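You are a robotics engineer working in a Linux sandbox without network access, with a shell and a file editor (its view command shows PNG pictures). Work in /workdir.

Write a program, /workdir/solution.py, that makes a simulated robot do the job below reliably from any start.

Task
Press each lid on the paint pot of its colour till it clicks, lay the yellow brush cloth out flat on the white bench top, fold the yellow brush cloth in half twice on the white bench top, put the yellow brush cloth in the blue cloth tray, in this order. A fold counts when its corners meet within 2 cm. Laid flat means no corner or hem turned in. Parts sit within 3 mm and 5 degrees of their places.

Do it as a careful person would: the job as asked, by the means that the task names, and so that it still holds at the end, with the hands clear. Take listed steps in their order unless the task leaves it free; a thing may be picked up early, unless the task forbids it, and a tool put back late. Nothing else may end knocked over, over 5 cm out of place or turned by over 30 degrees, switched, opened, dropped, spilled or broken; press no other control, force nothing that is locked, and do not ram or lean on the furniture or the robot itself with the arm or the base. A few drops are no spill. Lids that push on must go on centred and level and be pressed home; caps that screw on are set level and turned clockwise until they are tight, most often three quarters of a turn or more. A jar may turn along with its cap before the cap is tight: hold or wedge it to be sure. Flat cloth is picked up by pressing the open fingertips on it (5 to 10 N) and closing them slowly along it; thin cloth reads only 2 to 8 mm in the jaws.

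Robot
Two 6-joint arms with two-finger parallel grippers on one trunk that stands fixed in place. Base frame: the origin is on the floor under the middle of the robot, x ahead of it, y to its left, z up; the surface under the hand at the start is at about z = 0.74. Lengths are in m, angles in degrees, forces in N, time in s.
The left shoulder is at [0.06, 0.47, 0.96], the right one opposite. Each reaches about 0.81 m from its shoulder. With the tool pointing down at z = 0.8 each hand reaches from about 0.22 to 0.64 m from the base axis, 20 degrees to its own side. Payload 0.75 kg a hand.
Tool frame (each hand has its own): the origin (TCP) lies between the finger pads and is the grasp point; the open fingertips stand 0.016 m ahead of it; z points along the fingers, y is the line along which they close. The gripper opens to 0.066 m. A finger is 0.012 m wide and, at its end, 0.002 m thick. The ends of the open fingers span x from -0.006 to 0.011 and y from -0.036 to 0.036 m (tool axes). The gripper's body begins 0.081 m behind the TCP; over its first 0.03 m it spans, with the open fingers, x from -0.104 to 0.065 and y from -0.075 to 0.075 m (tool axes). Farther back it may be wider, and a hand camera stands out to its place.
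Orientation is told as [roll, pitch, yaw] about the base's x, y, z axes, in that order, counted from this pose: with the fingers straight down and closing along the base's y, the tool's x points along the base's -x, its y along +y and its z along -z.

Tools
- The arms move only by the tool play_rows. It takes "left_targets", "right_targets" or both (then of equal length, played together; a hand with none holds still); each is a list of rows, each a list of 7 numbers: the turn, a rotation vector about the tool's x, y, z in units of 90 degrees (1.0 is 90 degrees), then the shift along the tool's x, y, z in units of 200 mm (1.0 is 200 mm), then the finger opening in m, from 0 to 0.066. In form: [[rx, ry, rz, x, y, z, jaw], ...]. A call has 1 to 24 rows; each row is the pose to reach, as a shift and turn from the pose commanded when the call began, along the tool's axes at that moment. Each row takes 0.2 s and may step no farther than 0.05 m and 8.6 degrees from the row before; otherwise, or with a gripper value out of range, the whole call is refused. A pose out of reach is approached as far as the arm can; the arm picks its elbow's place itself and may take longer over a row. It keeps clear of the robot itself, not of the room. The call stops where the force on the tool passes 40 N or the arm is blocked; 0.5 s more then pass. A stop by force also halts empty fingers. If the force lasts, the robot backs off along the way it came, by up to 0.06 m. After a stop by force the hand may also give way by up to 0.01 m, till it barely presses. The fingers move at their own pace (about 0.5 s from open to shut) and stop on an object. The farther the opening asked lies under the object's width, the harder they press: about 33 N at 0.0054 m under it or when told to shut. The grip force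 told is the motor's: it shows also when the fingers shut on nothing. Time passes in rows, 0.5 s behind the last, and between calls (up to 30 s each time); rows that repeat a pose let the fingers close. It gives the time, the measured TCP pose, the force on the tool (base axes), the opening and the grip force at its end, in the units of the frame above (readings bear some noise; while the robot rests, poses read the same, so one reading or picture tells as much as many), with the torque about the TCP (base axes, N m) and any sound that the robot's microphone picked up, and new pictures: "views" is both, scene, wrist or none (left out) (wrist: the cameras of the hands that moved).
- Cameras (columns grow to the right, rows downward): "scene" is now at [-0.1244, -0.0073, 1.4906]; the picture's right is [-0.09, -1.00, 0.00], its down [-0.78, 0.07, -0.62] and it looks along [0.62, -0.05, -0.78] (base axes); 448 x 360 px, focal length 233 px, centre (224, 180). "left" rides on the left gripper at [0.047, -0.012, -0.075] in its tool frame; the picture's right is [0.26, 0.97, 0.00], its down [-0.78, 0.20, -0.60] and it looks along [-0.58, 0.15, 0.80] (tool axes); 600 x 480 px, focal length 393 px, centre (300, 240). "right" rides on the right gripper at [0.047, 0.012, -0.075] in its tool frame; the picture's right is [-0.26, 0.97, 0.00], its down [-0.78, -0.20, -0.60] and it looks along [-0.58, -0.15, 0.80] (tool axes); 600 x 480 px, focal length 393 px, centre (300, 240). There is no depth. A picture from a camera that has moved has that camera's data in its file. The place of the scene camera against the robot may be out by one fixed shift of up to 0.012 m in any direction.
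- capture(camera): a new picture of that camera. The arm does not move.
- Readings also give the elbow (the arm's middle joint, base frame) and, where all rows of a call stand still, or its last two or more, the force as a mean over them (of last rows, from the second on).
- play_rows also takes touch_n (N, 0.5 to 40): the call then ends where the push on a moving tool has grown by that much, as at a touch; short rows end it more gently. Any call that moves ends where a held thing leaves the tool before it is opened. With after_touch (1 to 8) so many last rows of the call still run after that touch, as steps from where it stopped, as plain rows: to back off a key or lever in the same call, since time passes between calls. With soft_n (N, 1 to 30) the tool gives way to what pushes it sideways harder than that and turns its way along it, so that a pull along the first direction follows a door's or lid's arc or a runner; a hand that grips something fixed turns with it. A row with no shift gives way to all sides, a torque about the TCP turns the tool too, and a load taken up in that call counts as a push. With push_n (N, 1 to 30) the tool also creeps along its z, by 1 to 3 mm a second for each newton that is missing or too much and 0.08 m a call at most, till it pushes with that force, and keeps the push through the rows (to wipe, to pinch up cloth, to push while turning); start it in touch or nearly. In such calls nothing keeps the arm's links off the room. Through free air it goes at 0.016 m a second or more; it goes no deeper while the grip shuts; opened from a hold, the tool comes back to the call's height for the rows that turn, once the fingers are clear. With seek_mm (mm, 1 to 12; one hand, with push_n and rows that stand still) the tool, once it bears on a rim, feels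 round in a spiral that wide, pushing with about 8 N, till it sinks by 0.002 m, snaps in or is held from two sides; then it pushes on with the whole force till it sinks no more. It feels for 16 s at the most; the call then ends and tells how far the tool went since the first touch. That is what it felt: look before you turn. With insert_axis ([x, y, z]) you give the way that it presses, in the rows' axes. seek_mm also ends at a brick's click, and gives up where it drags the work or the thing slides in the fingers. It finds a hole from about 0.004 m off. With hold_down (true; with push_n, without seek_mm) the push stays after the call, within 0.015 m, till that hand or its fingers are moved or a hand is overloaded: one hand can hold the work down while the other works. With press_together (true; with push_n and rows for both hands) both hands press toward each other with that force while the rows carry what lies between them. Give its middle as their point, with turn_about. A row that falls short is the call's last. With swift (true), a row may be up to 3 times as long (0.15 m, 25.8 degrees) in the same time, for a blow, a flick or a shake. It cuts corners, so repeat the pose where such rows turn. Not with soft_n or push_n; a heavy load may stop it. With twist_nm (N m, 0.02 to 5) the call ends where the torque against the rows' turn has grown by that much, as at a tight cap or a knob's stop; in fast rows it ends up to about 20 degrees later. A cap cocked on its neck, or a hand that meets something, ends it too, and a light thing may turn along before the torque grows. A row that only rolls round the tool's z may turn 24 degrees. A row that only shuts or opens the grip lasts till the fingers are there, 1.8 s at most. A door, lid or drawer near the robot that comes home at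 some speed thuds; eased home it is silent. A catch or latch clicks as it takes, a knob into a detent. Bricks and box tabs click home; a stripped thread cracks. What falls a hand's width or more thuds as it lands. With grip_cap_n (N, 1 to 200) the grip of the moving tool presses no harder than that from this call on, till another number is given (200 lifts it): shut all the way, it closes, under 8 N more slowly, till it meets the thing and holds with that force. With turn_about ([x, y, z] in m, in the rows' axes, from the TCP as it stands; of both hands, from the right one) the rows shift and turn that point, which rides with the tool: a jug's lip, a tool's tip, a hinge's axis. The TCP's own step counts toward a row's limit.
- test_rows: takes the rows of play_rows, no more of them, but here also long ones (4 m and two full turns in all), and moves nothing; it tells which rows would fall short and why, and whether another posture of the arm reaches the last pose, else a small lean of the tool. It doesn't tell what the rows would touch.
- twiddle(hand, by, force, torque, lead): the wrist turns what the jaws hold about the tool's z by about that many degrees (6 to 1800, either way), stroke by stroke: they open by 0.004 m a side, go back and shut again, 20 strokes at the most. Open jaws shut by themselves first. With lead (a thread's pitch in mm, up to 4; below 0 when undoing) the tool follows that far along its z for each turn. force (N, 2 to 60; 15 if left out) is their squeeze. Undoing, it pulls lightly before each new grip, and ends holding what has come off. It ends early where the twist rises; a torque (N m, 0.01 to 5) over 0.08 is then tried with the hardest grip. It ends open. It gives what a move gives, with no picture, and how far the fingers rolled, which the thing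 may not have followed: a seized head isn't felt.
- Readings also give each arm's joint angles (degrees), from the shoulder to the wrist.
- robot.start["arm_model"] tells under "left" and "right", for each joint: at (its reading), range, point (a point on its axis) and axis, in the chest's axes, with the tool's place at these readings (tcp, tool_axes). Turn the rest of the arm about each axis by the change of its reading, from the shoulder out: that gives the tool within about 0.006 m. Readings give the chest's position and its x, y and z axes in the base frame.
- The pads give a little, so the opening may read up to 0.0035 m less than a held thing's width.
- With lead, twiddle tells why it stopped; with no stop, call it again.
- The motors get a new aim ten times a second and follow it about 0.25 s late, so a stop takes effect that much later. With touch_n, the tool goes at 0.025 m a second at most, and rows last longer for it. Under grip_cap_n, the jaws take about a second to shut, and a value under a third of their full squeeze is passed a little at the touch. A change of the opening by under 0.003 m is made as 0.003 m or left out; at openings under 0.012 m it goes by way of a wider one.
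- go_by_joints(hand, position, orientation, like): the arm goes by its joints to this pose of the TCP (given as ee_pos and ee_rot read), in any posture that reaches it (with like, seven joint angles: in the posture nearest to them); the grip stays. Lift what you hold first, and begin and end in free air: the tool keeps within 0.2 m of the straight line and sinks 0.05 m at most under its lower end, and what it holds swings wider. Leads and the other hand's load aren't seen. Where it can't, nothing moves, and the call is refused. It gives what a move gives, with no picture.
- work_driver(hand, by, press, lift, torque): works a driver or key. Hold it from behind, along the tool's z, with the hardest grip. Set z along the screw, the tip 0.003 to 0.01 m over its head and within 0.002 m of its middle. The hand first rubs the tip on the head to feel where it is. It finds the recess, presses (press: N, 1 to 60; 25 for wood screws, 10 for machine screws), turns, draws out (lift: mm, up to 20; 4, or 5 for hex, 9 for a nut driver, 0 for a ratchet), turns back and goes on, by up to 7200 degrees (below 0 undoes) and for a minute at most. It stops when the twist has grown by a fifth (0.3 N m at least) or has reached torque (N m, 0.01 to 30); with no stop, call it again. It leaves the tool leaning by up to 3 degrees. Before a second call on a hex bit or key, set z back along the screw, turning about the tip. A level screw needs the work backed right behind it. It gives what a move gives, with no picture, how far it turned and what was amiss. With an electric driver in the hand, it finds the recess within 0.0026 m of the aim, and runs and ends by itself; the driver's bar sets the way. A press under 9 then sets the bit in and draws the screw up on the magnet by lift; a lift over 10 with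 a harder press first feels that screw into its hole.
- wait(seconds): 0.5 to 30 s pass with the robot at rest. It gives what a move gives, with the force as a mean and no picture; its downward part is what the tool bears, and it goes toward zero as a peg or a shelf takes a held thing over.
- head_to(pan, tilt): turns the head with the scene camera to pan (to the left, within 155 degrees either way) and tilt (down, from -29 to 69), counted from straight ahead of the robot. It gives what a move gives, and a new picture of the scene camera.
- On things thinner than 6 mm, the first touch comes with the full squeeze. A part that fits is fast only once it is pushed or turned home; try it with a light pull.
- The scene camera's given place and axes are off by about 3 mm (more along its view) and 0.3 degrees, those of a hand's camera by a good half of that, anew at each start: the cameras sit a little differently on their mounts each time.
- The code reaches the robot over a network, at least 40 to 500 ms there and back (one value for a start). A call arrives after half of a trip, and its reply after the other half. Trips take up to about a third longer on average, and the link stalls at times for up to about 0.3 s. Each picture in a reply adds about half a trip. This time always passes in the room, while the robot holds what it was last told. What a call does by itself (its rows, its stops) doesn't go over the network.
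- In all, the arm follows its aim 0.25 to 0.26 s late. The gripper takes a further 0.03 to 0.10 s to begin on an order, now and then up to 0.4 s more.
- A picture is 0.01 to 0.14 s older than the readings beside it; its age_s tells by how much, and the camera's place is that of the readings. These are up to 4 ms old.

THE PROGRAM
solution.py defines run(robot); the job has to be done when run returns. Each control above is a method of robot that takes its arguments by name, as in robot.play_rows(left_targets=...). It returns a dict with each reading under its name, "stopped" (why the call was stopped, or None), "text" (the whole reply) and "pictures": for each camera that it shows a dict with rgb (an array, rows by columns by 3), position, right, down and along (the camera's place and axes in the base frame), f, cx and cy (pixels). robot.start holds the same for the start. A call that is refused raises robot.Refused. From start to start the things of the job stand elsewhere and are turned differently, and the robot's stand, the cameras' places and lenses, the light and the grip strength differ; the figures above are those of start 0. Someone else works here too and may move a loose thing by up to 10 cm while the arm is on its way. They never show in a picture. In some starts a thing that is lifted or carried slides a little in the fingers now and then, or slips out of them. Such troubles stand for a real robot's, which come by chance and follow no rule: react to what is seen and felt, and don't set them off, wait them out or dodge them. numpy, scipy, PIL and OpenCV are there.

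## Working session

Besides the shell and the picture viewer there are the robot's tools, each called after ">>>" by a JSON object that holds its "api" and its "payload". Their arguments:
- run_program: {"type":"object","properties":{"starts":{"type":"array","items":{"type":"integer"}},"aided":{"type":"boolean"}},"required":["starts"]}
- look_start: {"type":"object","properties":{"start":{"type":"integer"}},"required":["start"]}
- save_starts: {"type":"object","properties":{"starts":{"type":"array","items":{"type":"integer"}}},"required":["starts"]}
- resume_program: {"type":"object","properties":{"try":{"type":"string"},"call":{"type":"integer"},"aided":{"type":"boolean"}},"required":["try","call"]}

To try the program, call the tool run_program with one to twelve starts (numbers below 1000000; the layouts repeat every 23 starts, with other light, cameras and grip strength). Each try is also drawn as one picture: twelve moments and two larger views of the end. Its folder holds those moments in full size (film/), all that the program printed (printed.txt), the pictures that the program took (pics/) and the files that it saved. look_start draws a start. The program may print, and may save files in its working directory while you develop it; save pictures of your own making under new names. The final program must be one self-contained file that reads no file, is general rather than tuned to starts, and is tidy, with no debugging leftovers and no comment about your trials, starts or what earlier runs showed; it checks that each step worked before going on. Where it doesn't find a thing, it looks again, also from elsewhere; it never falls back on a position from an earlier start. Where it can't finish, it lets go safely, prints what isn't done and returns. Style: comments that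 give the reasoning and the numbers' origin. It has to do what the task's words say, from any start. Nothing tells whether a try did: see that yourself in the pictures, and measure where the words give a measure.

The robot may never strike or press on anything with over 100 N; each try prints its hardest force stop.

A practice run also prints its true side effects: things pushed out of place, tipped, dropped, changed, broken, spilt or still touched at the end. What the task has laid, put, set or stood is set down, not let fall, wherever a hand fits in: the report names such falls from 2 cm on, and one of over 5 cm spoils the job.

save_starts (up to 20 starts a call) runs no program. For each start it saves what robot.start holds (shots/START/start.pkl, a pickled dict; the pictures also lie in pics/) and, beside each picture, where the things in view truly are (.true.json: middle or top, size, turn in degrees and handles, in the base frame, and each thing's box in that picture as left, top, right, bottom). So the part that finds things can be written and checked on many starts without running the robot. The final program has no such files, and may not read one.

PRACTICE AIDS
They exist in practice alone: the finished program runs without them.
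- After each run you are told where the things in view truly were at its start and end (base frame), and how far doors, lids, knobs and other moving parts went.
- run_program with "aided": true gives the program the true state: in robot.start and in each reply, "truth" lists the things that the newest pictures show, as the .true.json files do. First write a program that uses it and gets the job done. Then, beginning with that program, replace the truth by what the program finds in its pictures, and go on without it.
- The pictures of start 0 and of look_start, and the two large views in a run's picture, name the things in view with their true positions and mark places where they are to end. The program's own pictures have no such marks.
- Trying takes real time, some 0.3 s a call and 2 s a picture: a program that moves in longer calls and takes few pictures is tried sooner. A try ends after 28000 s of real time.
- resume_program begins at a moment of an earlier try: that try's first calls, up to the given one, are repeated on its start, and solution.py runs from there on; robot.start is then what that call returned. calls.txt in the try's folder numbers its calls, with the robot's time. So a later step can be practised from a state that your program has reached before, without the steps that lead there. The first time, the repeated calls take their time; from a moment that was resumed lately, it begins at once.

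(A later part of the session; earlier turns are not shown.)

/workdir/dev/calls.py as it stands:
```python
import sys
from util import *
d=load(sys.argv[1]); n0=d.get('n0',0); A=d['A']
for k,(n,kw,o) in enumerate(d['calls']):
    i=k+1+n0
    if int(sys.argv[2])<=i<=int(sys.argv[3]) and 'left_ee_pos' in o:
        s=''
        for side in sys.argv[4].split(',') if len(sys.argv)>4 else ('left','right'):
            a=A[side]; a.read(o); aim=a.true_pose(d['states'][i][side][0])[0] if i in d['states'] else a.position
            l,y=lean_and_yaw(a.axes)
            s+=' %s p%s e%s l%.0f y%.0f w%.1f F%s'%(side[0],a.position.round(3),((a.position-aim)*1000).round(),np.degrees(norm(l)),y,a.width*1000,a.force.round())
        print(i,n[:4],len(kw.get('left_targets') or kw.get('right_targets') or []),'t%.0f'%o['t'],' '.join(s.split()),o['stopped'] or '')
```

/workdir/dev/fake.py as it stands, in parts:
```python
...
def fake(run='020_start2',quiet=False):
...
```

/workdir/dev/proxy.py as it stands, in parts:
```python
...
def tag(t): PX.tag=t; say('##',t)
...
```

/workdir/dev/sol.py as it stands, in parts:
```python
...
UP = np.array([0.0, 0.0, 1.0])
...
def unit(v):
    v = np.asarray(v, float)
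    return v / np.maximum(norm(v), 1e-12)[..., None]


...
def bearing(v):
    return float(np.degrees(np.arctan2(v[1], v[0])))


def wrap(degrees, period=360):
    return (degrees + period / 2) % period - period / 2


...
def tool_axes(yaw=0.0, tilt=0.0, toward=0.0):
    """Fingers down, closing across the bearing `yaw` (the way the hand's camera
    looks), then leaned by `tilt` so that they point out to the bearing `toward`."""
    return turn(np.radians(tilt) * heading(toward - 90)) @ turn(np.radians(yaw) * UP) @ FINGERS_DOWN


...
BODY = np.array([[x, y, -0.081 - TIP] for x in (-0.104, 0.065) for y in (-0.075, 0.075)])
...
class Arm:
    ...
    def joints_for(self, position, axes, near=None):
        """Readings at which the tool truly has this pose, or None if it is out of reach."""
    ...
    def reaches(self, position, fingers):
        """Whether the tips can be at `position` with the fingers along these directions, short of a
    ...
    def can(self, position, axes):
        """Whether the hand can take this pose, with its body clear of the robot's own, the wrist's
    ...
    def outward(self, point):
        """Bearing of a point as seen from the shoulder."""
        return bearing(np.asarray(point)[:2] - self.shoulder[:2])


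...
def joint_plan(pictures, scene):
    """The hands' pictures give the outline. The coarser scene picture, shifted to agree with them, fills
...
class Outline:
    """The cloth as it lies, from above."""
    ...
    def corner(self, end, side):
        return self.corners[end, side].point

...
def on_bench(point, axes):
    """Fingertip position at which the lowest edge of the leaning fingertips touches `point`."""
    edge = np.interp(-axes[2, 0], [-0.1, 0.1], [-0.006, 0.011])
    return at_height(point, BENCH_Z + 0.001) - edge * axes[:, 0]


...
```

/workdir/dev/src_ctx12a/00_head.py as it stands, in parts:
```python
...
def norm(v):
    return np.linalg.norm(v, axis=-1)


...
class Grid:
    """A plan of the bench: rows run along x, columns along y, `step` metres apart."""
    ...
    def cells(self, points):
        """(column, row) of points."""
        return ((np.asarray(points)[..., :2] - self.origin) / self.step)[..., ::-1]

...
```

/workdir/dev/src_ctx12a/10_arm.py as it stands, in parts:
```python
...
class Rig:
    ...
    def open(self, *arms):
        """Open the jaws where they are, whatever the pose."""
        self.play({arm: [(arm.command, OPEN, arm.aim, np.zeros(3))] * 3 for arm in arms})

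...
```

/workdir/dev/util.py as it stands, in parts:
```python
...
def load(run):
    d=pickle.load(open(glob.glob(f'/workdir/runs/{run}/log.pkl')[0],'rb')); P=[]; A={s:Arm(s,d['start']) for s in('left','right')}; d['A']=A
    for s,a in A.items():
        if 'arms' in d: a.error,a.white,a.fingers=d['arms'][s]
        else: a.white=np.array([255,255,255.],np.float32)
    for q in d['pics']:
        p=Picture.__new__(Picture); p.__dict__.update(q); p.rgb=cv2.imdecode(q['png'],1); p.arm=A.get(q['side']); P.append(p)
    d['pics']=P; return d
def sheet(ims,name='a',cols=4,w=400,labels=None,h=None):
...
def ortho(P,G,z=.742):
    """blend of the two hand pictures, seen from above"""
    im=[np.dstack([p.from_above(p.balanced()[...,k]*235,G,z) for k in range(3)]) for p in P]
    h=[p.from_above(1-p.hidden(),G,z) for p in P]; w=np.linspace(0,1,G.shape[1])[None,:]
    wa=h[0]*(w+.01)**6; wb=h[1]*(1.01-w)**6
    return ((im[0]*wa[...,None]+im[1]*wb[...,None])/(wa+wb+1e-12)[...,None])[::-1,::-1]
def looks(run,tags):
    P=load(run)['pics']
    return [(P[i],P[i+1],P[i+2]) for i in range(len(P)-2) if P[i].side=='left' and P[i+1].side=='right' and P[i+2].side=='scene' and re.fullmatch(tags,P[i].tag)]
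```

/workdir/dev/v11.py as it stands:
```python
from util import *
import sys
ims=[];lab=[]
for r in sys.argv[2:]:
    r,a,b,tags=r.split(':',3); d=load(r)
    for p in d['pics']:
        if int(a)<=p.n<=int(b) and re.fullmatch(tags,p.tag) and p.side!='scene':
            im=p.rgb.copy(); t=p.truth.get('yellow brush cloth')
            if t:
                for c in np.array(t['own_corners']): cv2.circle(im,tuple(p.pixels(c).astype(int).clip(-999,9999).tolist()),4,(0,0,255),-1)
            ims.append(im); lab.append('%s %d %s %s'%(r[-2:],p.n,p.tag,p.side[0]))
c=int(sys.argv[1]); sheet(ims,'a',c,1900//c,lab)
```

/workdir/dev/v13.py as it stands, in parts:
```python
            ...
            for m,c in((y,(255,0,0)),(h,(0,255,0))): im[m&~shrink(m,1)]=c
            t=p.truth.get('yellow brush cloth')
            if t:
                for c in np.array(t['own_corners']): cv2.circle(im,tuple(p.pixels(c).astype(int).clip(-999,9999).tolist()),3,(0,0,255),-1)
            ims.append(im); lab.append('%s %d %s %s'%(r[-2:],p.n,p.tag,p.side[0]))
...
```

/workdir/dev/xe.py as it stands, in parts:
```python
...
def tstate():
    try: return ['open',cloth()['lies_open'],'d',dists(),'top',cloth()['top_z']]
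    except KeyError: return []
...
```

```bash
cd /workdir && RE="OUT (spread:lay|straighten)|SETBACK|TAIL|VARIANT" N=140 dev/sm 029 0 2 5 6 9 14 15 16 22 | grep -v "first<grip" | sed -E 's/<_run.*//; s/spread:lay_out/LAY/; s/straighten:draw_back/STR/; s/ yaw -?[0-9]+//; s/ top .*//; s/VARIANT.*/V/; s/SETBACK //' | awk '/TAIL/{printf "%s%s:%s(%s) ", substr($4,1,1),($5=="0"?"":"'"'"'"),substr($6,2),$9; next}{print}' | cut -c1-250; grep -h "PINCH take_edge" runs/029_*/log.txt | sed 's/.*take_edge//' | tr '\n' ' '
```

```text
== 0
r:.389(1.6) l:.396(0.8) r:.399(1.1) l:.426(0.0) l':.420(7.3) 150 302s LAY share 0.83 [392 297] 0111 open 0.88 d [374 275 374 297 496 441]
166 340s STR share 0.98 [421 303] 1111 FLAT open 1 d [413 289 411 296 509 501]
177 360s V
220 430s V
l:.385(1.9) r:.443(1.9) 401 779s LAY share 0.92 [396 316] 0111 open 0.95 d [371 282 399 296 482 479]
416 816s STR share 0.97 [416 306] 1111 FLAT open 0.99 d [404 285 410 289 497 499]
428 837s V
472 908s V
512 973s V
r:.463(1.9) 596 1144s LAY share 0.76 [281 372] 0010 open 0.78 d [236 250 318 242 296 426]
609 1171s STR share 0.76 [310 345] 0011 open 0.77 d [276 244 260 281 368 381]
609 1171s the cloth doesn't reach the bench's edge across_at<hang_over_edge<straighten<spread
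== 2
l:.453(2.8) 79 167s LAY share 0.94 [413 316] 0011 open 0.94 d [375 246 373 297 489 432]
100 216s STR share 0.99 [420 304] 1111 FLAT open 1 d [413 286 415 292 511 499]
101 216s V
l:.202(1.6) r:.428(2.0) 301 606s LAY share 0.77 [412 324] 0001 open 0.79 d [373 251 389 135 485 349]
316 643s STR share 0.80 [427 257] 1111 open 0.81 d [412 218 398 142 474 405]
316 643s the cloth doesn't lie flat spread
l:.299(2.4) r:.342(2.4) l:.358(0.0) l':.358(1.6) r:.358(2.0) 434 880s no two opposite corners were found hold_diagonal<spread
l:.267(1.6) r:.434(7.6) == 5
l:.392(1.5) 55 116s the hanging cloth isn't seen meeting_point<take_tail<take_tail<hold_diagonal<spread
l:.424(1.9) r:.320(2.6) l:.370(1.9) r:.441(2.2) 201 434s LAY share 0.95 [410 307] 0111 open 0.98 d [407 279 404 295 504 490]
220 483s STR share 1.00 [425 305] 1111 FLAT open 1 d [414 287 414 293 511 500]
221 483s V
l:.214(1.9) r:.251(1.1) l:.441(7.0) 426 903s LAY share 0.93 [402 304] 1111 open 0.97 d [404 281 386 276 493 473]
444 946s STR share 0.99 [427 299] 1111 FLAT open 0.99 d [415 288 397 268 502 481]
445 946s V
== 6
l:.347(1.6) r:.424(1.8) 149 295s LAY share 0.76 [406 309] 0001 open 0.78 d [391 286 410 128 394 484]
165 337s STR share 0.80 [424 286] 0101 open 0.82 d [396 286 408 135 406 483]
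192 402s LAY share 0.90 [390 321] 0011 open 0.9 d [368 264 394 294 473 471]
206 437s STR share 0.99 [422 300] 1111 FLAT open 1 d [415 293 413 283 503 505]
207 437s V
292 590s the cloth doesn't lie folded in the tray put_in_tray
l:.143(2.4) r:.129(1.8) l:.316(1.8) r:.429(0.0) r':.432(1.8) 441 896s LAY share 0.79 [287 409] 0001 open 0.79 d [389 270 274 194 349 446]
454 922s STR share 0.67 [318 351] 1100 open 0.68 d [247 275 302 260 351 410]
483 991s LAY share 0.68 [273 391] 0010 open 0.69 d [354 222 279 249 377 407]
493 1013s STR share 0.74 [309 365] 1101 open 0.75 d [278 282 312 288 390 428]
493 1013s the cloth doesn't lie flat spread
l:.259(1.6) r:.423(1.6) == 9
l:.397(1.9) r:.423(1.8) 98 190s LAY share 0.91 [398 321] 0111 open 0.93 d [348 276 396 296 474 462]
114 227s STR share 0.99 [420 304] 1110 open 1 d [414 288 411 279 503 498]
142 289s LAY share 0.92 [386 338] 0011 open 0.93 d [378 276 390 295 489 467]
156 321s STR share 1.00 [424 300] 1111 FLAT open 1 d [417 294 412 291 507 507]
157 321s V
l:.209(0.0) l':.176(2.7) r:.273(2.6) l:.279(3.1) r:.277(2.4) 360 692s no two opposite corners were found hold_diagonal<spread
l:.156(2.4) r:.270(1.6) l:.212(2.2) r:.289(2.2) 468 898s no two opposite corners were found hold_diagonal<spread
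== 14
l:.328(1.7) 52 113s the hanging cloth isn't seen meeting_point<take_tail<take_tail<hold_diagonal<spread
l:.398(1.1) r:.432(2.0) 155 339s LAY share 0.95 [418 302] 1111 open 0.97 d [413 296 398 252 504 473]
168 374s STR share 0.99 [425 301] 1111 FLAT open 1 d [414 286 415 290 506 504]
169 374s V
l:.122(1.7) r:.347(1.7) l:.366(2.2) r:.421(1.1) 384 821s LAY share 0.92 [406 304] 0011 open 0.93 d [365 296 385 258 478 453]
399 859s STR share 1.00 [420 302] 1111 FLAT open 1 d [416 290 411 290 510 500]
400 859s V
== 15
l:.439(0.0) l':.434(1.6) r:.402(1.8) l:.421(0.0) l':.421(0.0) l:.421(1.6) 170 309s LAY share 0.89 [390 299] 1111 open 0.92 d [372 238 392 294 494 433]
183 340s STR share 1.00 [424 303] 1111 FLAT open 1 d [415 292 413 293 510 502]
184 340s V
266 476s the cloth doesn't lie folded in the tray put_in_tray
l:.159(3.4) r:.211(0.0) r':.193(0.0) r:.211(0.0) r':.184(2.1) 379 674s the cloth hangs too low take_tail<take_tail<hold_diagonal<spread
l:.191(2.3) r:.277(1.8) l:.287(1.8) r:.267(2.3) 489 877s no two opposite corners were found hold_diagonal<spread
l:.156(3.1) == 16
l:.442(1.1) 76 160s LAY share 0.93 [402 312] 0011 open 0.96 d [376 272 394 296 502 453]
93 201s STR share 1.00 [425 304] 1111 FLAT open 1 d [414 291 416 296 513 504]
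94 201s V
l:.279(1.9) r:.267(1.9) l:.251(2.7) r:.289(1.9) 294 612s no two opposite corners were found hold_diagonal<spread
l:.135(1.9) r:.419(1.9) 395 825s LAY share 0.92 [411 320] 0110 open 0.94 d [366 282 393 278 498 443]
408 859s STR share 0.99 [425 301] 1111 FLAT open 0.99 d [416 287 395 267 502 479]
409 859s V
497 1024s the cloth doesn't lie folded in the tray put_in_tray
== 22
l:.447(1.7) 82 160s LAY share 0.89 [403 305] 0011 open 0.95 d [359 248 400 293 507 418]
98 196s STR share 0.99 [421 302] 1111 FLAT open 1 d [414 290 413 291 512 499]
99 196s V
l:.238(2.6) r:.308(2.3) l:.414(1.7) 309 582s LAY share 0.90 [396 315] 0011 open 0.92 d [344 281 397 258 454 460]
326 619s STR share 0.99 [422 300] 1001 open 0.99 d [410 276 408 282 506 484]
353 683s LAY share 0.90 [385 340] 0111 open 0.9 d [356 282 367 272 462 450]
369 720s STR share 0.99 [420 302] 1101 open 0.99 d [412 277 405 293 507 488]
369 720s the cloth doesn't lie flat spread
l:.221(2.6) r:.267(1.7) l:.214(2.3) r:.281(2.3) 470 924s no two opposite corners were found hold_diagonal<spread
l:.209(1.3) r:.458(2.0) 
 [2.4, 2.7]  [7.3]  [3]  [2.3, 2.3]  [3.5]  [3.5]  [2, 2]  [2.5]  [3.6]  [2.2, 2]  [3.6]  [2.1, 2.1]  [2.9]  [2.1]  [2.7, 3]  [3.4]  [4.9]  [2.3, 2.3]  [1.9]  [3]  [2.4, 2.4]  [9.6]  [2.8]  [3.6]  [2.3, 2.6]  [6.3]  [4]  [2.6, 2.2]  [4.1]  [3]  [1.9, 2.2]  [3]  [5.6]  [2.2, 2]  [2.8]  [4]  [2.2, 2.3]  [4.8]  [2.6] 
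```

```bash
cd /workdir/dev && python3 v11.py 5 "029_start5:40:56:tail|taken|lowered" "029_start14:40:53:tail|taken|lowered" "029_start1:145:162:tail|taken|lowered"; python3 calls.py 029_start5 43 56 | cut -c1-200
```

```text
43 play 8 t90 l p[0.452 0.018 1.328] e[ 2. -2. -2.] l70 y-49 w1.5 F[ 1. -2. 2.] r p[ 0.449 -0.19 1.33 ] e[-1. -0. 0.] l51 y36 w2.2 F[ 0. 0. -0.] 
44 play 3 t91 l p[0.452 0.018 1.328] e[ 2. -2. -2.] l70 y-49 w1.5 F[ 2. -2. 1.] r p[ 0.448 -0.192 1.333] e[-2. -2. 3.] l51 y36 w65.5 F[-0. -0. -0.] 
45 play 13 t95 l p[0.452 0.019 1.328] e[ 2. -1. -2.] l70 y-49 w1.5 F[ 2. -2. 2.] r p[ 0.361 -0.3 1.2 ] e[ 1. -0. 0.] l7 y-0 w65.5 F[1. 2. 1.] 
46 play 14 t98 l p[ 0.45 -0.029 1.371] e[-0. 1. 1.] l87 y-52 w1.5 F[ 2. -3. 3.] r p[ 0.361 -0.3 1.2 ] e[ 1. -0. 0.] l7 y-0 w65.5 F[2. 2. 2.] 
47 go_b 0 t101 l p[ 0.451 -0.029 1.37 ] e[ 1. 1. -0.] l87 y-52 w1.5 F[ 3. -3. 3.] r p[ 0.322 -0.419 1.021] e[2. 1. 1.] l0 y-0 w65.5 F[4. 1. 2.] 
48 go_b 0 t104 l p[ 0.451 -0.029 1.369] e[ 1. 1. -1.] l87 y-52 w1.5 F[ 2. -3. 3.] r p[ 0.326 -0.171 0.92 ] e[2. 1. 5.] l68 y48 w65.5 F[ 1. -0. 1.] 
49 wait 0 t106 l p[ 0.451 -0.029 1.369] e[ 1. 1. -1.] l87 y-52 w1.5 F[ 2. -3. 3.] r p[ 0.326 -0.172 0.92 ] e[2. 1. 5.] l68 y48 w65.5 F[ 1. -0. 2.] 
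51 play 17 t110 l p[ 0.451 -0.028 1.255] e[ 1. 2. -3.] l63 y-52 w1.5 F[-1. 3. -4.] r p[ 0.326 -0.172 0.919] e[2. 0. 4.] l68 y48 w65.5 F[ 1. -0. 1.] 
52 play 9 t113 l p[ 0.451 -0.028 1.255] e[ 1. 2. -2.] l63 y-52 w1.5 F[-2. 4. -4.] r p[ 0.418 -0.244 0.889] e[-0. -0. -1.] l68 y72 w65.5 F[-0. -0. 0.] 
54 play 10 t116 l p[ 0.45 -0.028 1.256] e[ 0. 2. -1.] l63 y-52 w1.5 F[-1. 2. -3.] r p[ 0.34 -0.194 0.892] e[-0. 2. 2.] l68 y45 w65.5 F[-1. 0. -0.] 
56 play 3 t118 l p[ 0.45 -0.029 1.256] e[ 0. 1. -1.] l63 y-52 w1.5 F[-1. 2. -4.] r p[ 0.34 -0.194 0.902] e[0. 1. 2.] l68 y45 w65.5 F[-1. 0. 0.] 
```

View /workdir/dev/a.png

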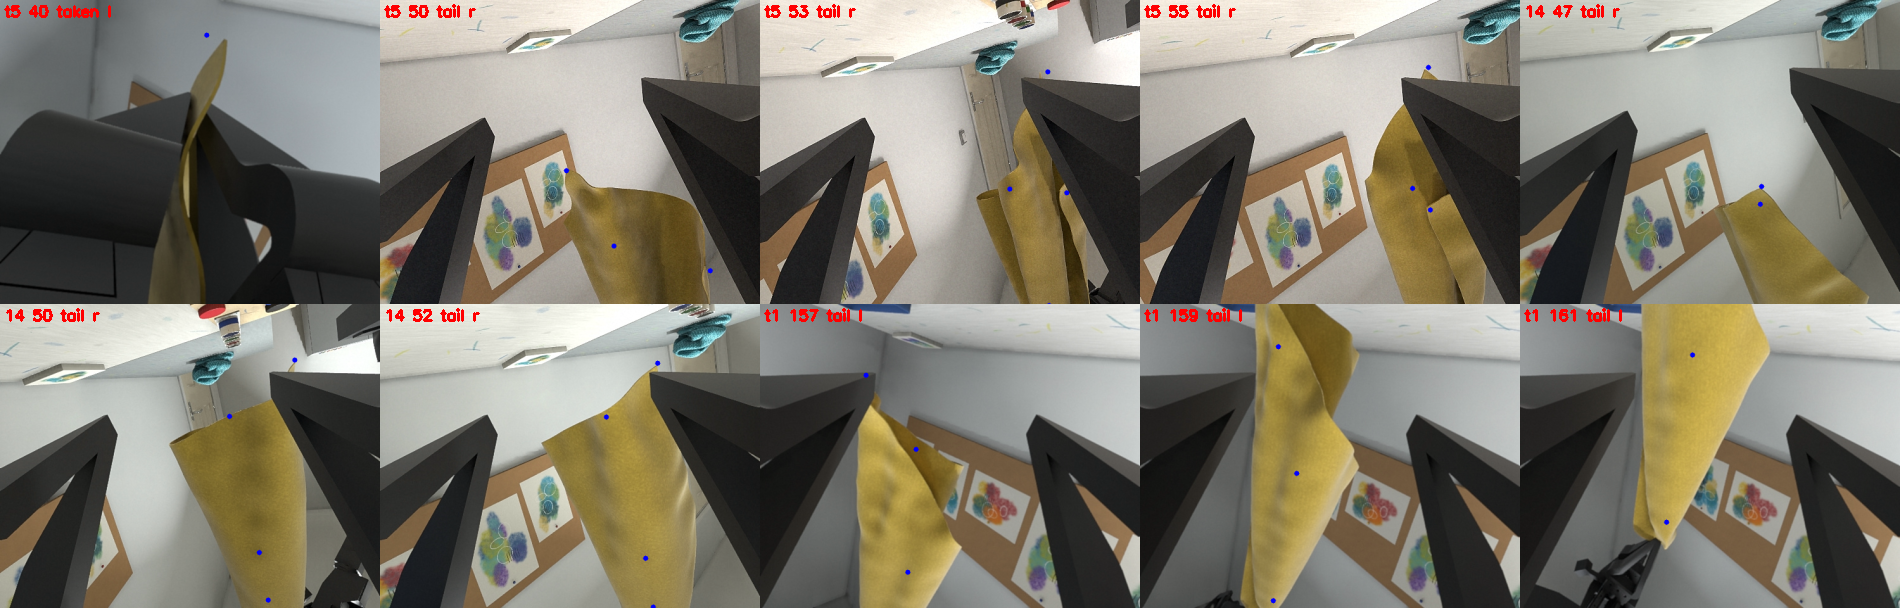

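```bash
cd /workdir/dev && cat v13.py | head -20; cat > v15.py <<'E'
from util import *
import sys
ims=[];lab=[]
for a in sys.argv[2:]:
  r,ns=a.split(':'); ns=[int(n) for n in ns.split(',')]
  for l in looks(r,'.*'):
    if l[2].n not in ns: continue
    t=l[2].truth.get('yellow brush cloth'); o=np.array(t['own_corners']); m=np.array(t['centre'])
    h=.25 if t['lies_open']>.6 else .19
    G=Grid(m[0]-h,m[0]+h,m[1]-h,m[1]+h,h/200); im=np.ascontiguousarray(np.clip(ortho(l[:2],G),0,255).astype(np.uint8))
    for k,c in enumerate(o):
        u,v=(np.array(G.shape[::-1])-1-G.cells(c)).astype(int); cv2.circle(im,(u,v),2,(255,0,0),-1); cv2.putText(im,'%d'%((c[2]-.74)*1000),(u+4,v+10*(k%2)),0,.45,(255,0,0),1)
    ims.append(im); lab.append(r[4:]+' '+l[0].tag[-10:]+' %d'%l[2].n)
c=int(sys.argv[1]); sheet(ims,'a',c,min(480,1950//c),lab)
E
python3 v15.py 6 029_start1:122,382 029_start11:339,458,473,501,517 029_start12:142,220,315,333,361,378,497,513 029_start6:149,165,192 029_start9:98,114 029_start22:309,326,353,369
```

```text
from util import *
import sys
ims=[];lab=[]
for r in sys.argv[2:]:
    r,ns=r.split(':'); d=load(r)
    for p in d['pics']:
        if str(p.n) in ns.split(','):
            im=p.rgb.copy(); y,h=cloth_pixels(p)
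            for m,c in((y,(255,0,0)),(h,(0,255,0))): im[m&~shrink(m,1)]=c
            t=p.truth.get('yellow brush cloth')
            if t:
                for c in np.array(t['own_corners']): cv2.circle(im,tuple(p.pixels(c).astype(int).clip(-999,9999).tolist()),3,(0,0,255),-1)
            ims.append(im); lab.append('%s %d %s %s'%(r[-2:],p.n,p.tag,p.side[0]))
c=int(sys.argv[1]); sheet(ims,'a',c,min(600,1900//c),lab)
```

View /workdir/dev/a.png

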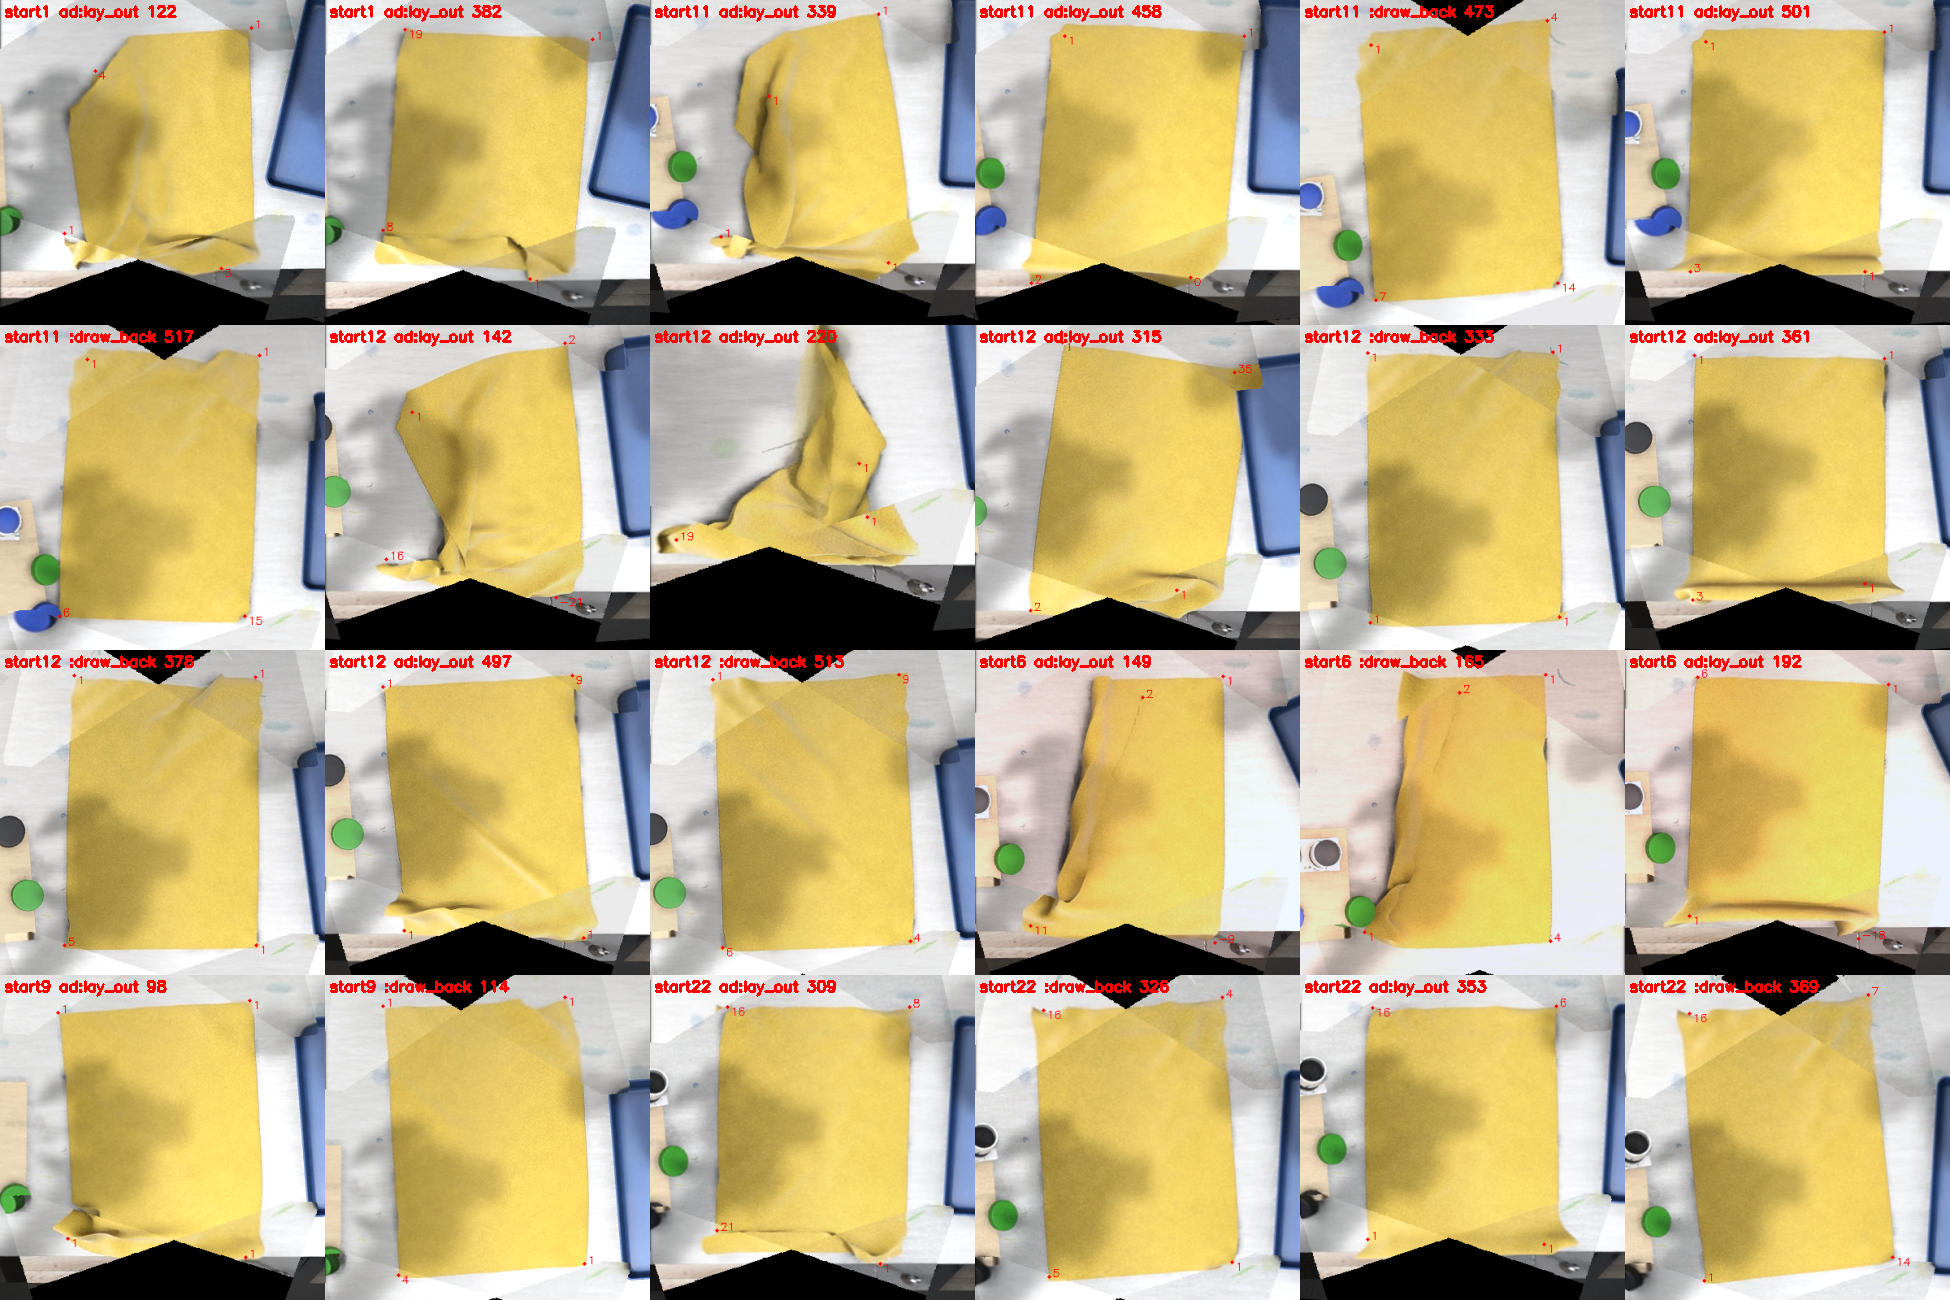

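```bash
cd /workdir/dev && cat v14.py; python3 v14.py 029_start12:333:1,-1 029_start12:378:1,-1 029_start12:513:1,1 029_start9:114:1,-1 029_start22:369:1,1 029_start11:517:1,1
```

```text
from util import *
import sys
# run:n:end,side  -> ortho zoom of the corner from left, right, scene
ims=[];lab=[]
for a in sys.argv[1:]:
    run,n,k=a.split(':'); key=tuple(map(int,k.split(',')))
    l=[l for l in looks(run,'.*') if l[0].n==int(n)][0]; b=Outline(joint_plan(l[:2],l[2])); c=b.corner(*key)
    o=np.array(l[2].truth['yellow brush cloth']['own_corners']); G=Grid(c[0]-.06,c[0]+.06,c[1]-.06,c[1]+.06,.0005)
    for p in l:
        if G.read(p.from_above(1-p.hidden(),G,.742),c[None])[0]<.5: continue
        im=np.ascontiguousarray(np.clip(np.dstack([p.from_above(p.rgb[...,k],G,.742) for k in range(3)]),0,255).astype(np.uint8)[::-1,::-1])
        for q,col,r in [(q,(0,0,255),1) for q in b.border]+[(q,(255,0,0),3) for q in o]:
            cv2.circle(im,tuple((np.array(G.shape[::-1])-1-G.cells(q)).astype(int).tolist()),r,col,-1)
        ims.append(im); lab.append('%s %s %s z%.0f %d'%(run[1:3]+run[9:],n,p.side[0],1000*(o[norm(o-c).argmin(),2]-.74),b.corners[key].clean))
sheet(ims,'a',7,270,lab)Traceback (most recent call last):
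  File "/workdir/dev/v14.py", line 7, in <module>
    l=[l for l in looks(run,'.*') if l[0].n==int(n)][0]; b=Outline(joint_plan(l[:2],l[2])); c=b.corner(*key)
      ~~~~~~~~~~~~~~~~~~~~~~~~~~~~~~~~~~~~~~~~~~~~~~^^^
IndexError: list index out of range
```

View /workdir/dev/a.png

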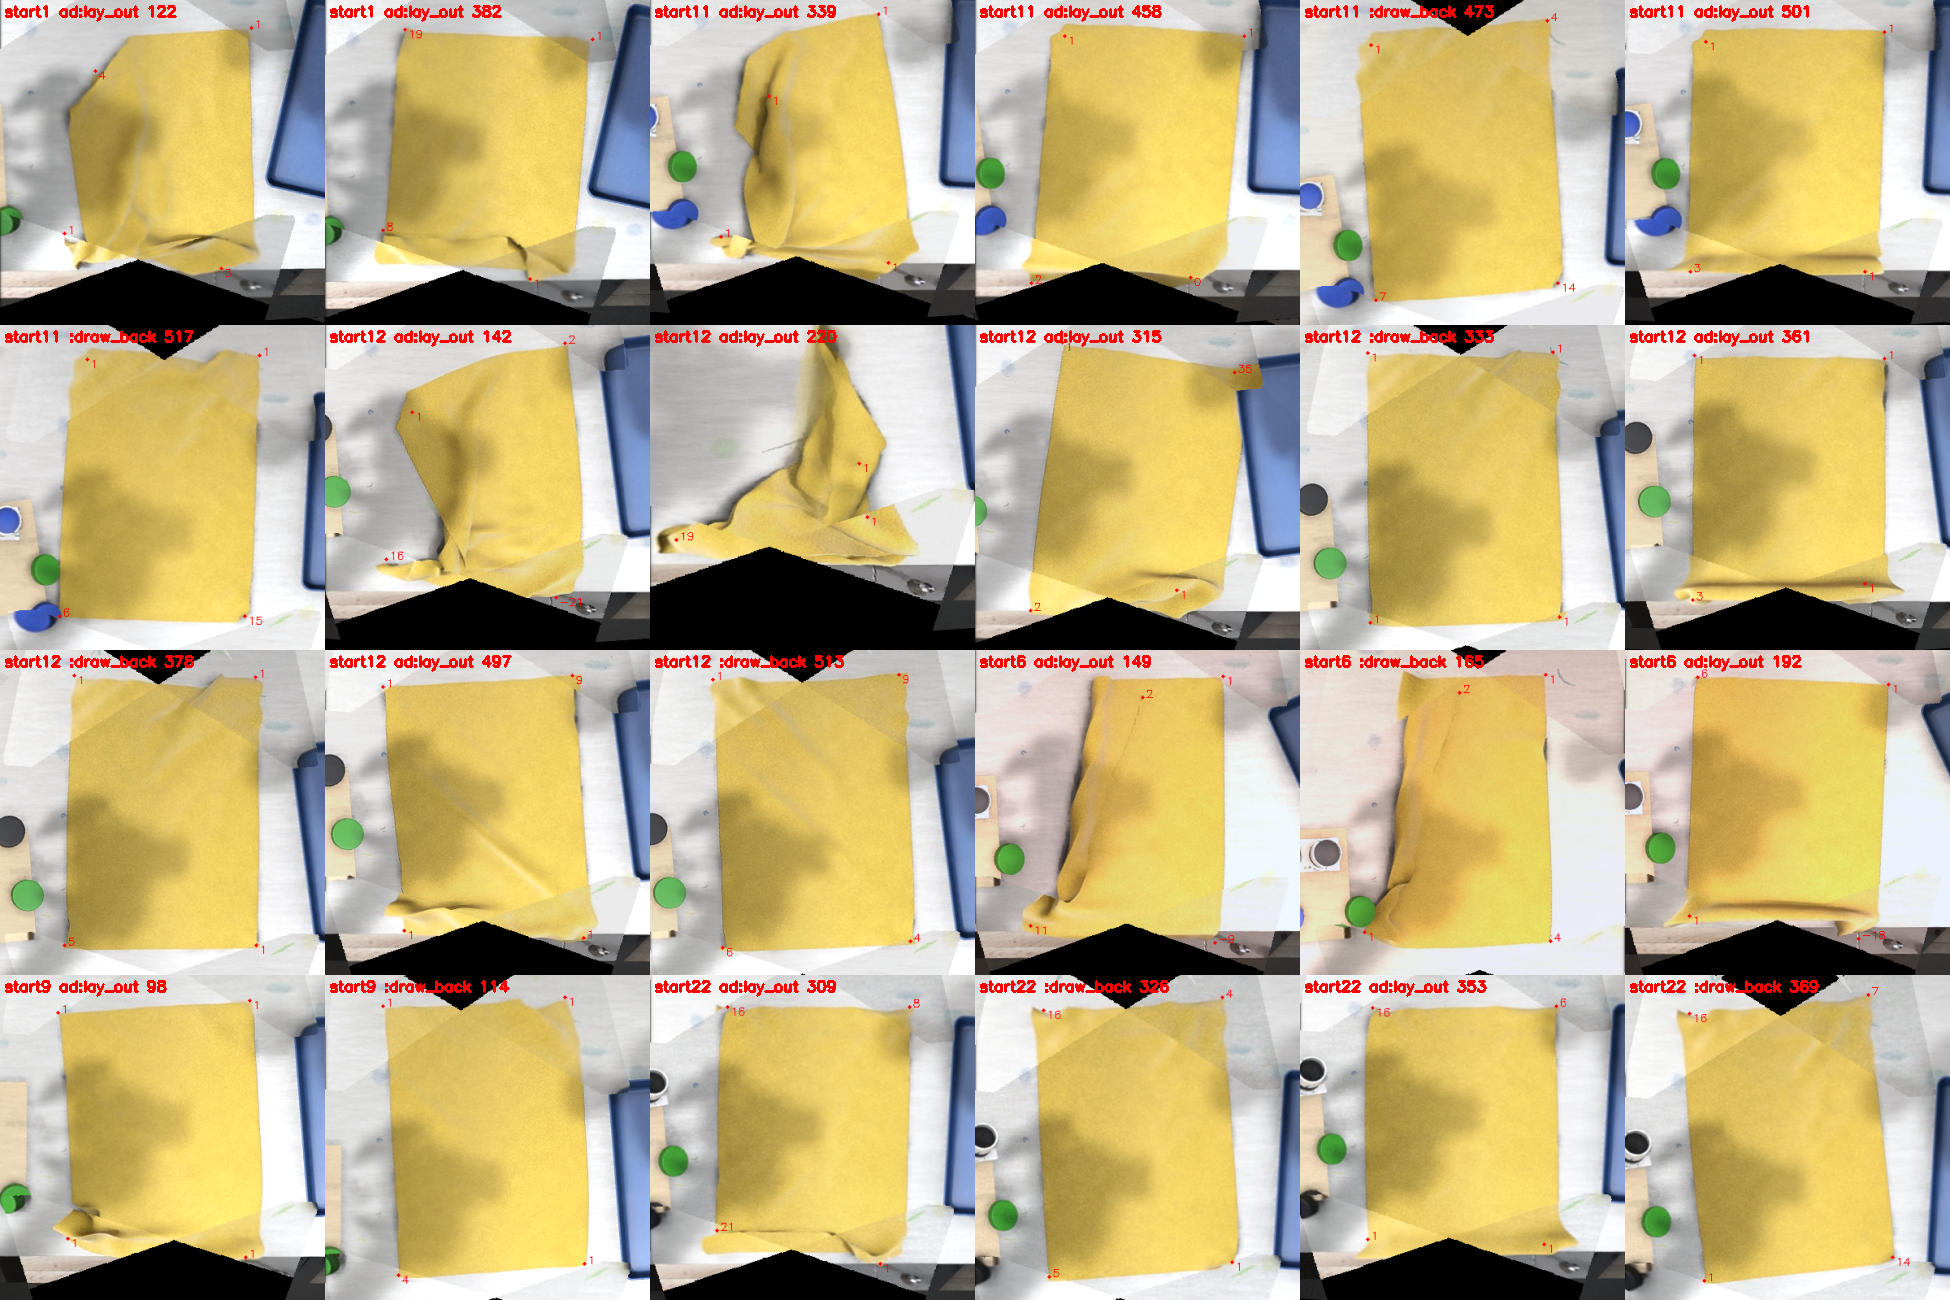

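```bash
cd /workdir/dev && python3 v14.py 029_start12:331:1,-1 029_start12:376:1,-1 029_start12:511:1,1 029_start9:112:1,-1 029_start22:367:1,1 029_start11:515:1,1 && python3 -c "
from PIL import Image; im=Image.open('a.png'); print(im.size)"
```

```text
(1890, 536)
```

View /workdir/dev/a.png

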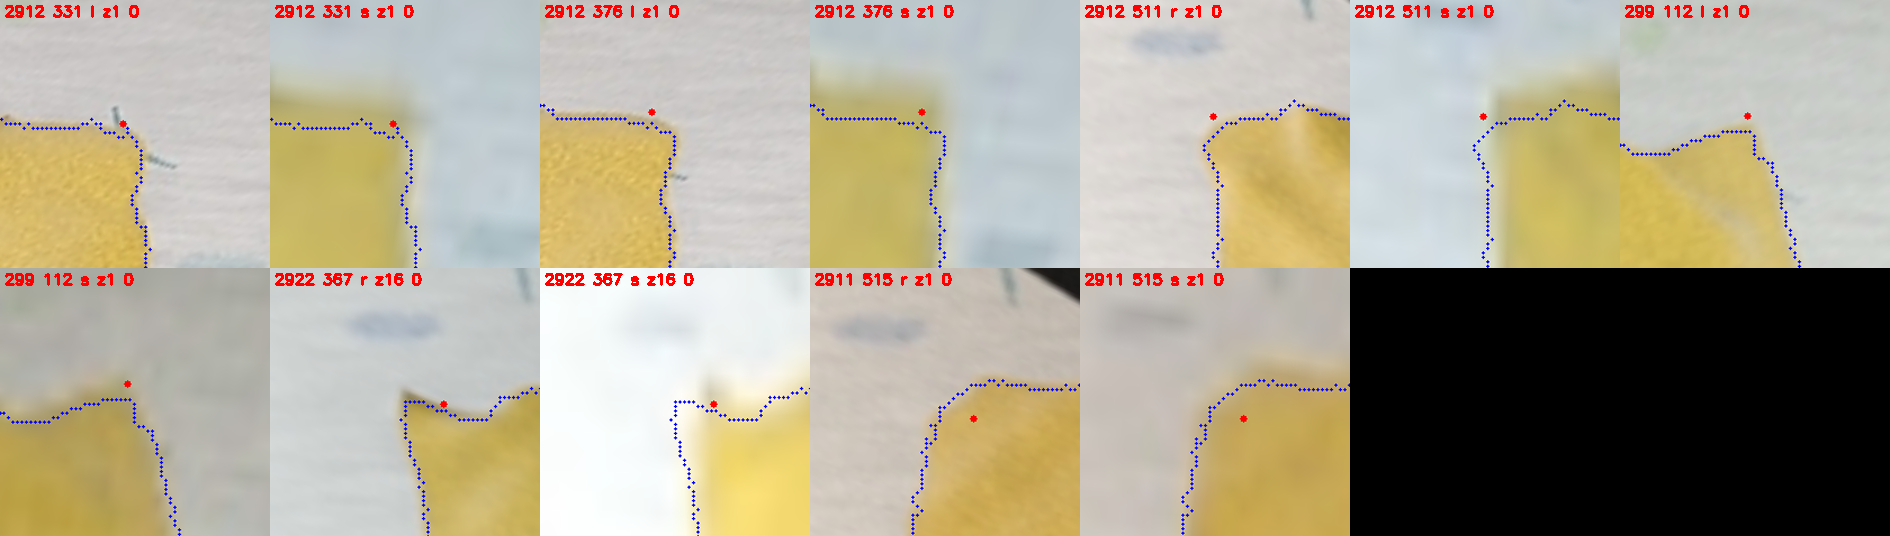

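```bash
cd /workdir/dev && cat > t9.py <<'E'
from util import *
import sys
for a in sys.argv[1:]:
    r,lo,hi=a.split(':'); d=load(r); print(r)
    for p in d['pics']:
        if p.tag=='taken' and int(lo)<p.n<int(hi):
            t=p.truth.get('yellow brush cloth')
            if t:
                o=np.array(t['own_corners']); print('  ',p.n,p.side[0],'w%.1f'%(p.width*1000),'corner z',((o[:,2]-p.tip[2])*1000).round(),'dist',(norm(o-p.tip)*1000).round())
E
python3 t9.py 029_start9:250:470 029_start15:380:490 029_start16:200:295 029_start22:370:471 029_start2:320:435 029_start11:95:222 029_start1:182:282
```

```text
029_start9
   281 l w0.0 corner z [153. 139. 204. 122.] dist [215. 196. 221. 158.]
   294 l w2.7 corner z [131. 120. 181. 100.] dist [139. 125. 184. 110.]
   313 r w2.6 corner z [167. 194. -33. -29.] dist [184. 211.  35.  33.]
   333 l w3.1 corner z [ 50.  43. 231. 237.] dist [124. 121. 248. 254.]
   353 r w2.4 corner z [187. 142. -30. -30.] dist [222. 147.  39.  47.]
   404 l w2.4 corner z [ 92.  71. -20.  -5.] dist [137.  96.  32.  35.]
   423 r w1.6 corner z [ 35. -22.  85.  96.] dist [ 47.  35.  96. 116.]
   442 l w2.2 corner z [197. 176.  31.  14.] dist [211. 192. 118. 131.]
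   461 r w2.2 corner z [-24. -25. 105. 103.] dist [ 34.  27. 149. 139.]
029_start15
   424 l w2.3 corner z [-26. -33.  64.  68.] dist [ 51.  40. 132. 130.]
   443 r w1.8 corner z [201. 227.  78.  -9.] dist [214. 244. 155.  93.]
   463 l w1.8 corner z [-16. -28. 170. 182.] dist [ 41.  37. 230. 203.]
   483 r w2.3 corner z [201. 220.  43. -19.] dist [214. 238.  95.  72.]
029_start16
   229 l w1.9 corner z [ 54.  27. 225. 244.] dist [126.  88. 232. 249.]
   249 r w1.9 corner z [150. 113. -33.   6.] dist [178. 141.  37.  64.]
   268 l w2.7 corner z [ 45.  10. 208. 269.] dist [135.  85. 218. 277.]
   287 r w1.9 corner z [133. 112. -32.  -3.] dist [154. 112.  36.  60.]
029_start22
   406 l w2.6 corner z [ 19.   5. -28. -27.] dist [24. 45. 32. 38.]
   425 r w1.7 corner z [ 54. -11. 200. 240.] dist [ 66.  40. 201. 243.]
   444 l w2.3 corner z [ 47.  78. -13. -23.] dist [100. 115.  16.  37.]
   463 r w2.3 corner z [ 17.  22. 238. 246.] dist [108.  70. 248. 262.]
029_start2
   354 l w2.4 corner z [-30. 144. 104.  15.] dist [ 41. 165. 126.  41.]
   374 r w2.4 corner z [292.  13. -17. 339.] dist [296.  96.  57. 345.]
   394 l w0.0 corner z [-32. 242. 231.   4.] dist [ 32. 253. 247.  71.]
   407 l w1.6 corner z [ -3. 232. 221.  -3.] dist [ 16. 247. 240.  78.]
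   427 r w2.0 corner z [328. -17.  30. 367.] dist [329.  31.  87. 376.]
029_start11
   115 l w0.0 corner z [406.  34. -16. 219.] dist [411.  80.  22. 226.]
   128 l w2.0 corner z [399.  30. -37. 209.] dist [404.  73.  38. 215.]
   148 r w0.3 corner z [-22. 230. 336.  38.] dist [ 47. 238. 338.  61.]
   161 r w1.7 corner z [-28. 222. 329.  31.] dist [ 44. 236. 331.  73.]
   181 l w0.0 corner z [362.  79. -20. 176.] dist [364.  87.  40. 192.]
   194 l w1.7 corner z [348.  68. -41. 163.] dist [352.  77.  44. 185.]
   214 r w1.7 corner z [-34. 242. 339.  45.] dist [ 43. 250. 342. 102.]
029_start1
   202 l w0.5 corner z [159.   5. -33. 166.] dist [163.   6.  34. 173.]
   215 l w1.2 corner z [156.  -8. -39. 163.] dist [157.  27.  55. 175.]
   234 r w1.8 corner z [-20. 318. 316.  41.] dist [ 38. 319. 321.  79.]
   254 l w1.6 corner z [239. -14. -11. 253.] dist [243.  15.  42. 254.]
   274 r w3.0 corner z [-14. 326. 369.  19.] dist [ 15. 327. 377.  22.]
```

```bash
cd /workdir/dev && cat fake.py | head -30; cat > t10.py <<'E'
from fake import *
import sol,traceback
def outline_at(run,n):
    l=[l for l in looks(run,'.*') if l[2].n==n][0]; return Outline(joint_plan(l[:2],l[2]))
rig=fake('029_start0')
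for n in (177,428):
    o=outline_at('029_start0',n); print([o.corner(-1,s).round(3) for s in(1,-1)],o.yaw)
    along = unit(o.corner(-1, 1) - o.corner(-1, -1)); inward=np.cross(along,UP)
    for arm in rig.arms:
        p=o.corner(-1,arm.sign)-arm.sign*.02*along+.015*inward
        for lean in(0,15,25):
            yaw=arm.outward(p)+wrap(bearing(inward)+90-arm.outward(p),180); ax=tool_axes(yaw,lean,yaw); q=on_bench(p,ax)
            print(arm.side,lean,round(yaw),arm.can(q,ax),(q+BODY@ax.T)[:,0].min().round(3),arm.reaches(q,ax[:,2]),np.degrees(arm.joints_for(q,ax)).round() if arm.joints_for(q,ax) is not None else None)
E
python3 t10.py
```

```text
from util import *
def fake(run='020_start2',quiet=False):
    d=load(run)
    class F:
        Refused=Exception
        start=d['start']
    rig=Rig(F())
    for a in rig.arms: a.error=d['A'][a.side].error
    def play(rows,**k):
        for a,r in rows.items():
            a.command,a.jaw,a.aim,a.push=r[-1]; a.q=a.aim; a.width=.002
            print(a.side,len(r),'minpitch %.0f'%min(np.degrees(x[2][4]) for x in r),a.position.round(3),'lean %.0f'%np.degrees(norm(lean_and_yaw(a.axes)[0])),end=' | ')
        print('gap %.3f'%gap(rig.left.aimed,rig.right.aimed))
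    rig.play=play; rig.wait=lambda *a:0
    return rig
[array([0.252, 0.106, 0.74 ]), array([ 0.238, -0.181,  0.74 ])] -5.552962779998779
left 0 -93 True 0.186 True [ 63.  36.  98.  -2.  46. -34.]
left 15 -93 True 0.187 True [ 60.  32. 109.  16.  29. -53.]
left 25 -93 True 0.188 True [ 56.  30. 116.  47.  21. -85.]
right 0 87 False 0.176 True [ 57.  27. 117.   1.  39. -30.]
right 15 87 False 0.175 True [ 53.  23. 126.  26.  22. -57.]
right 25 87 False 0.175 True [  49.   23.  133.   73.   18. -107.]
[array([0.242, 0.068, 0.74 ]), array([ 0.256, -0.218,  0.74 ])] 0.5787277221679688
left 0 -87 False 0.18 True [ 66.  40.  90.  -2.  50. -25.]
left 15 -87 False 0.179 True [ 63.  35. 102.  11.  30. -38.]
left 25 -87 False 0.179 True [ 61.  33. 110.  37.  19. -65.]
right 0 93 True 0.19 True [ 52.  25. 121.   1.  37. -41.]
right 15 93 True 0.191 True [ 46.  22. 129.  32.  24. -75.]
right 25 93 True 0.192 True [  41.   22.  134.   70.   23. -116.]
```

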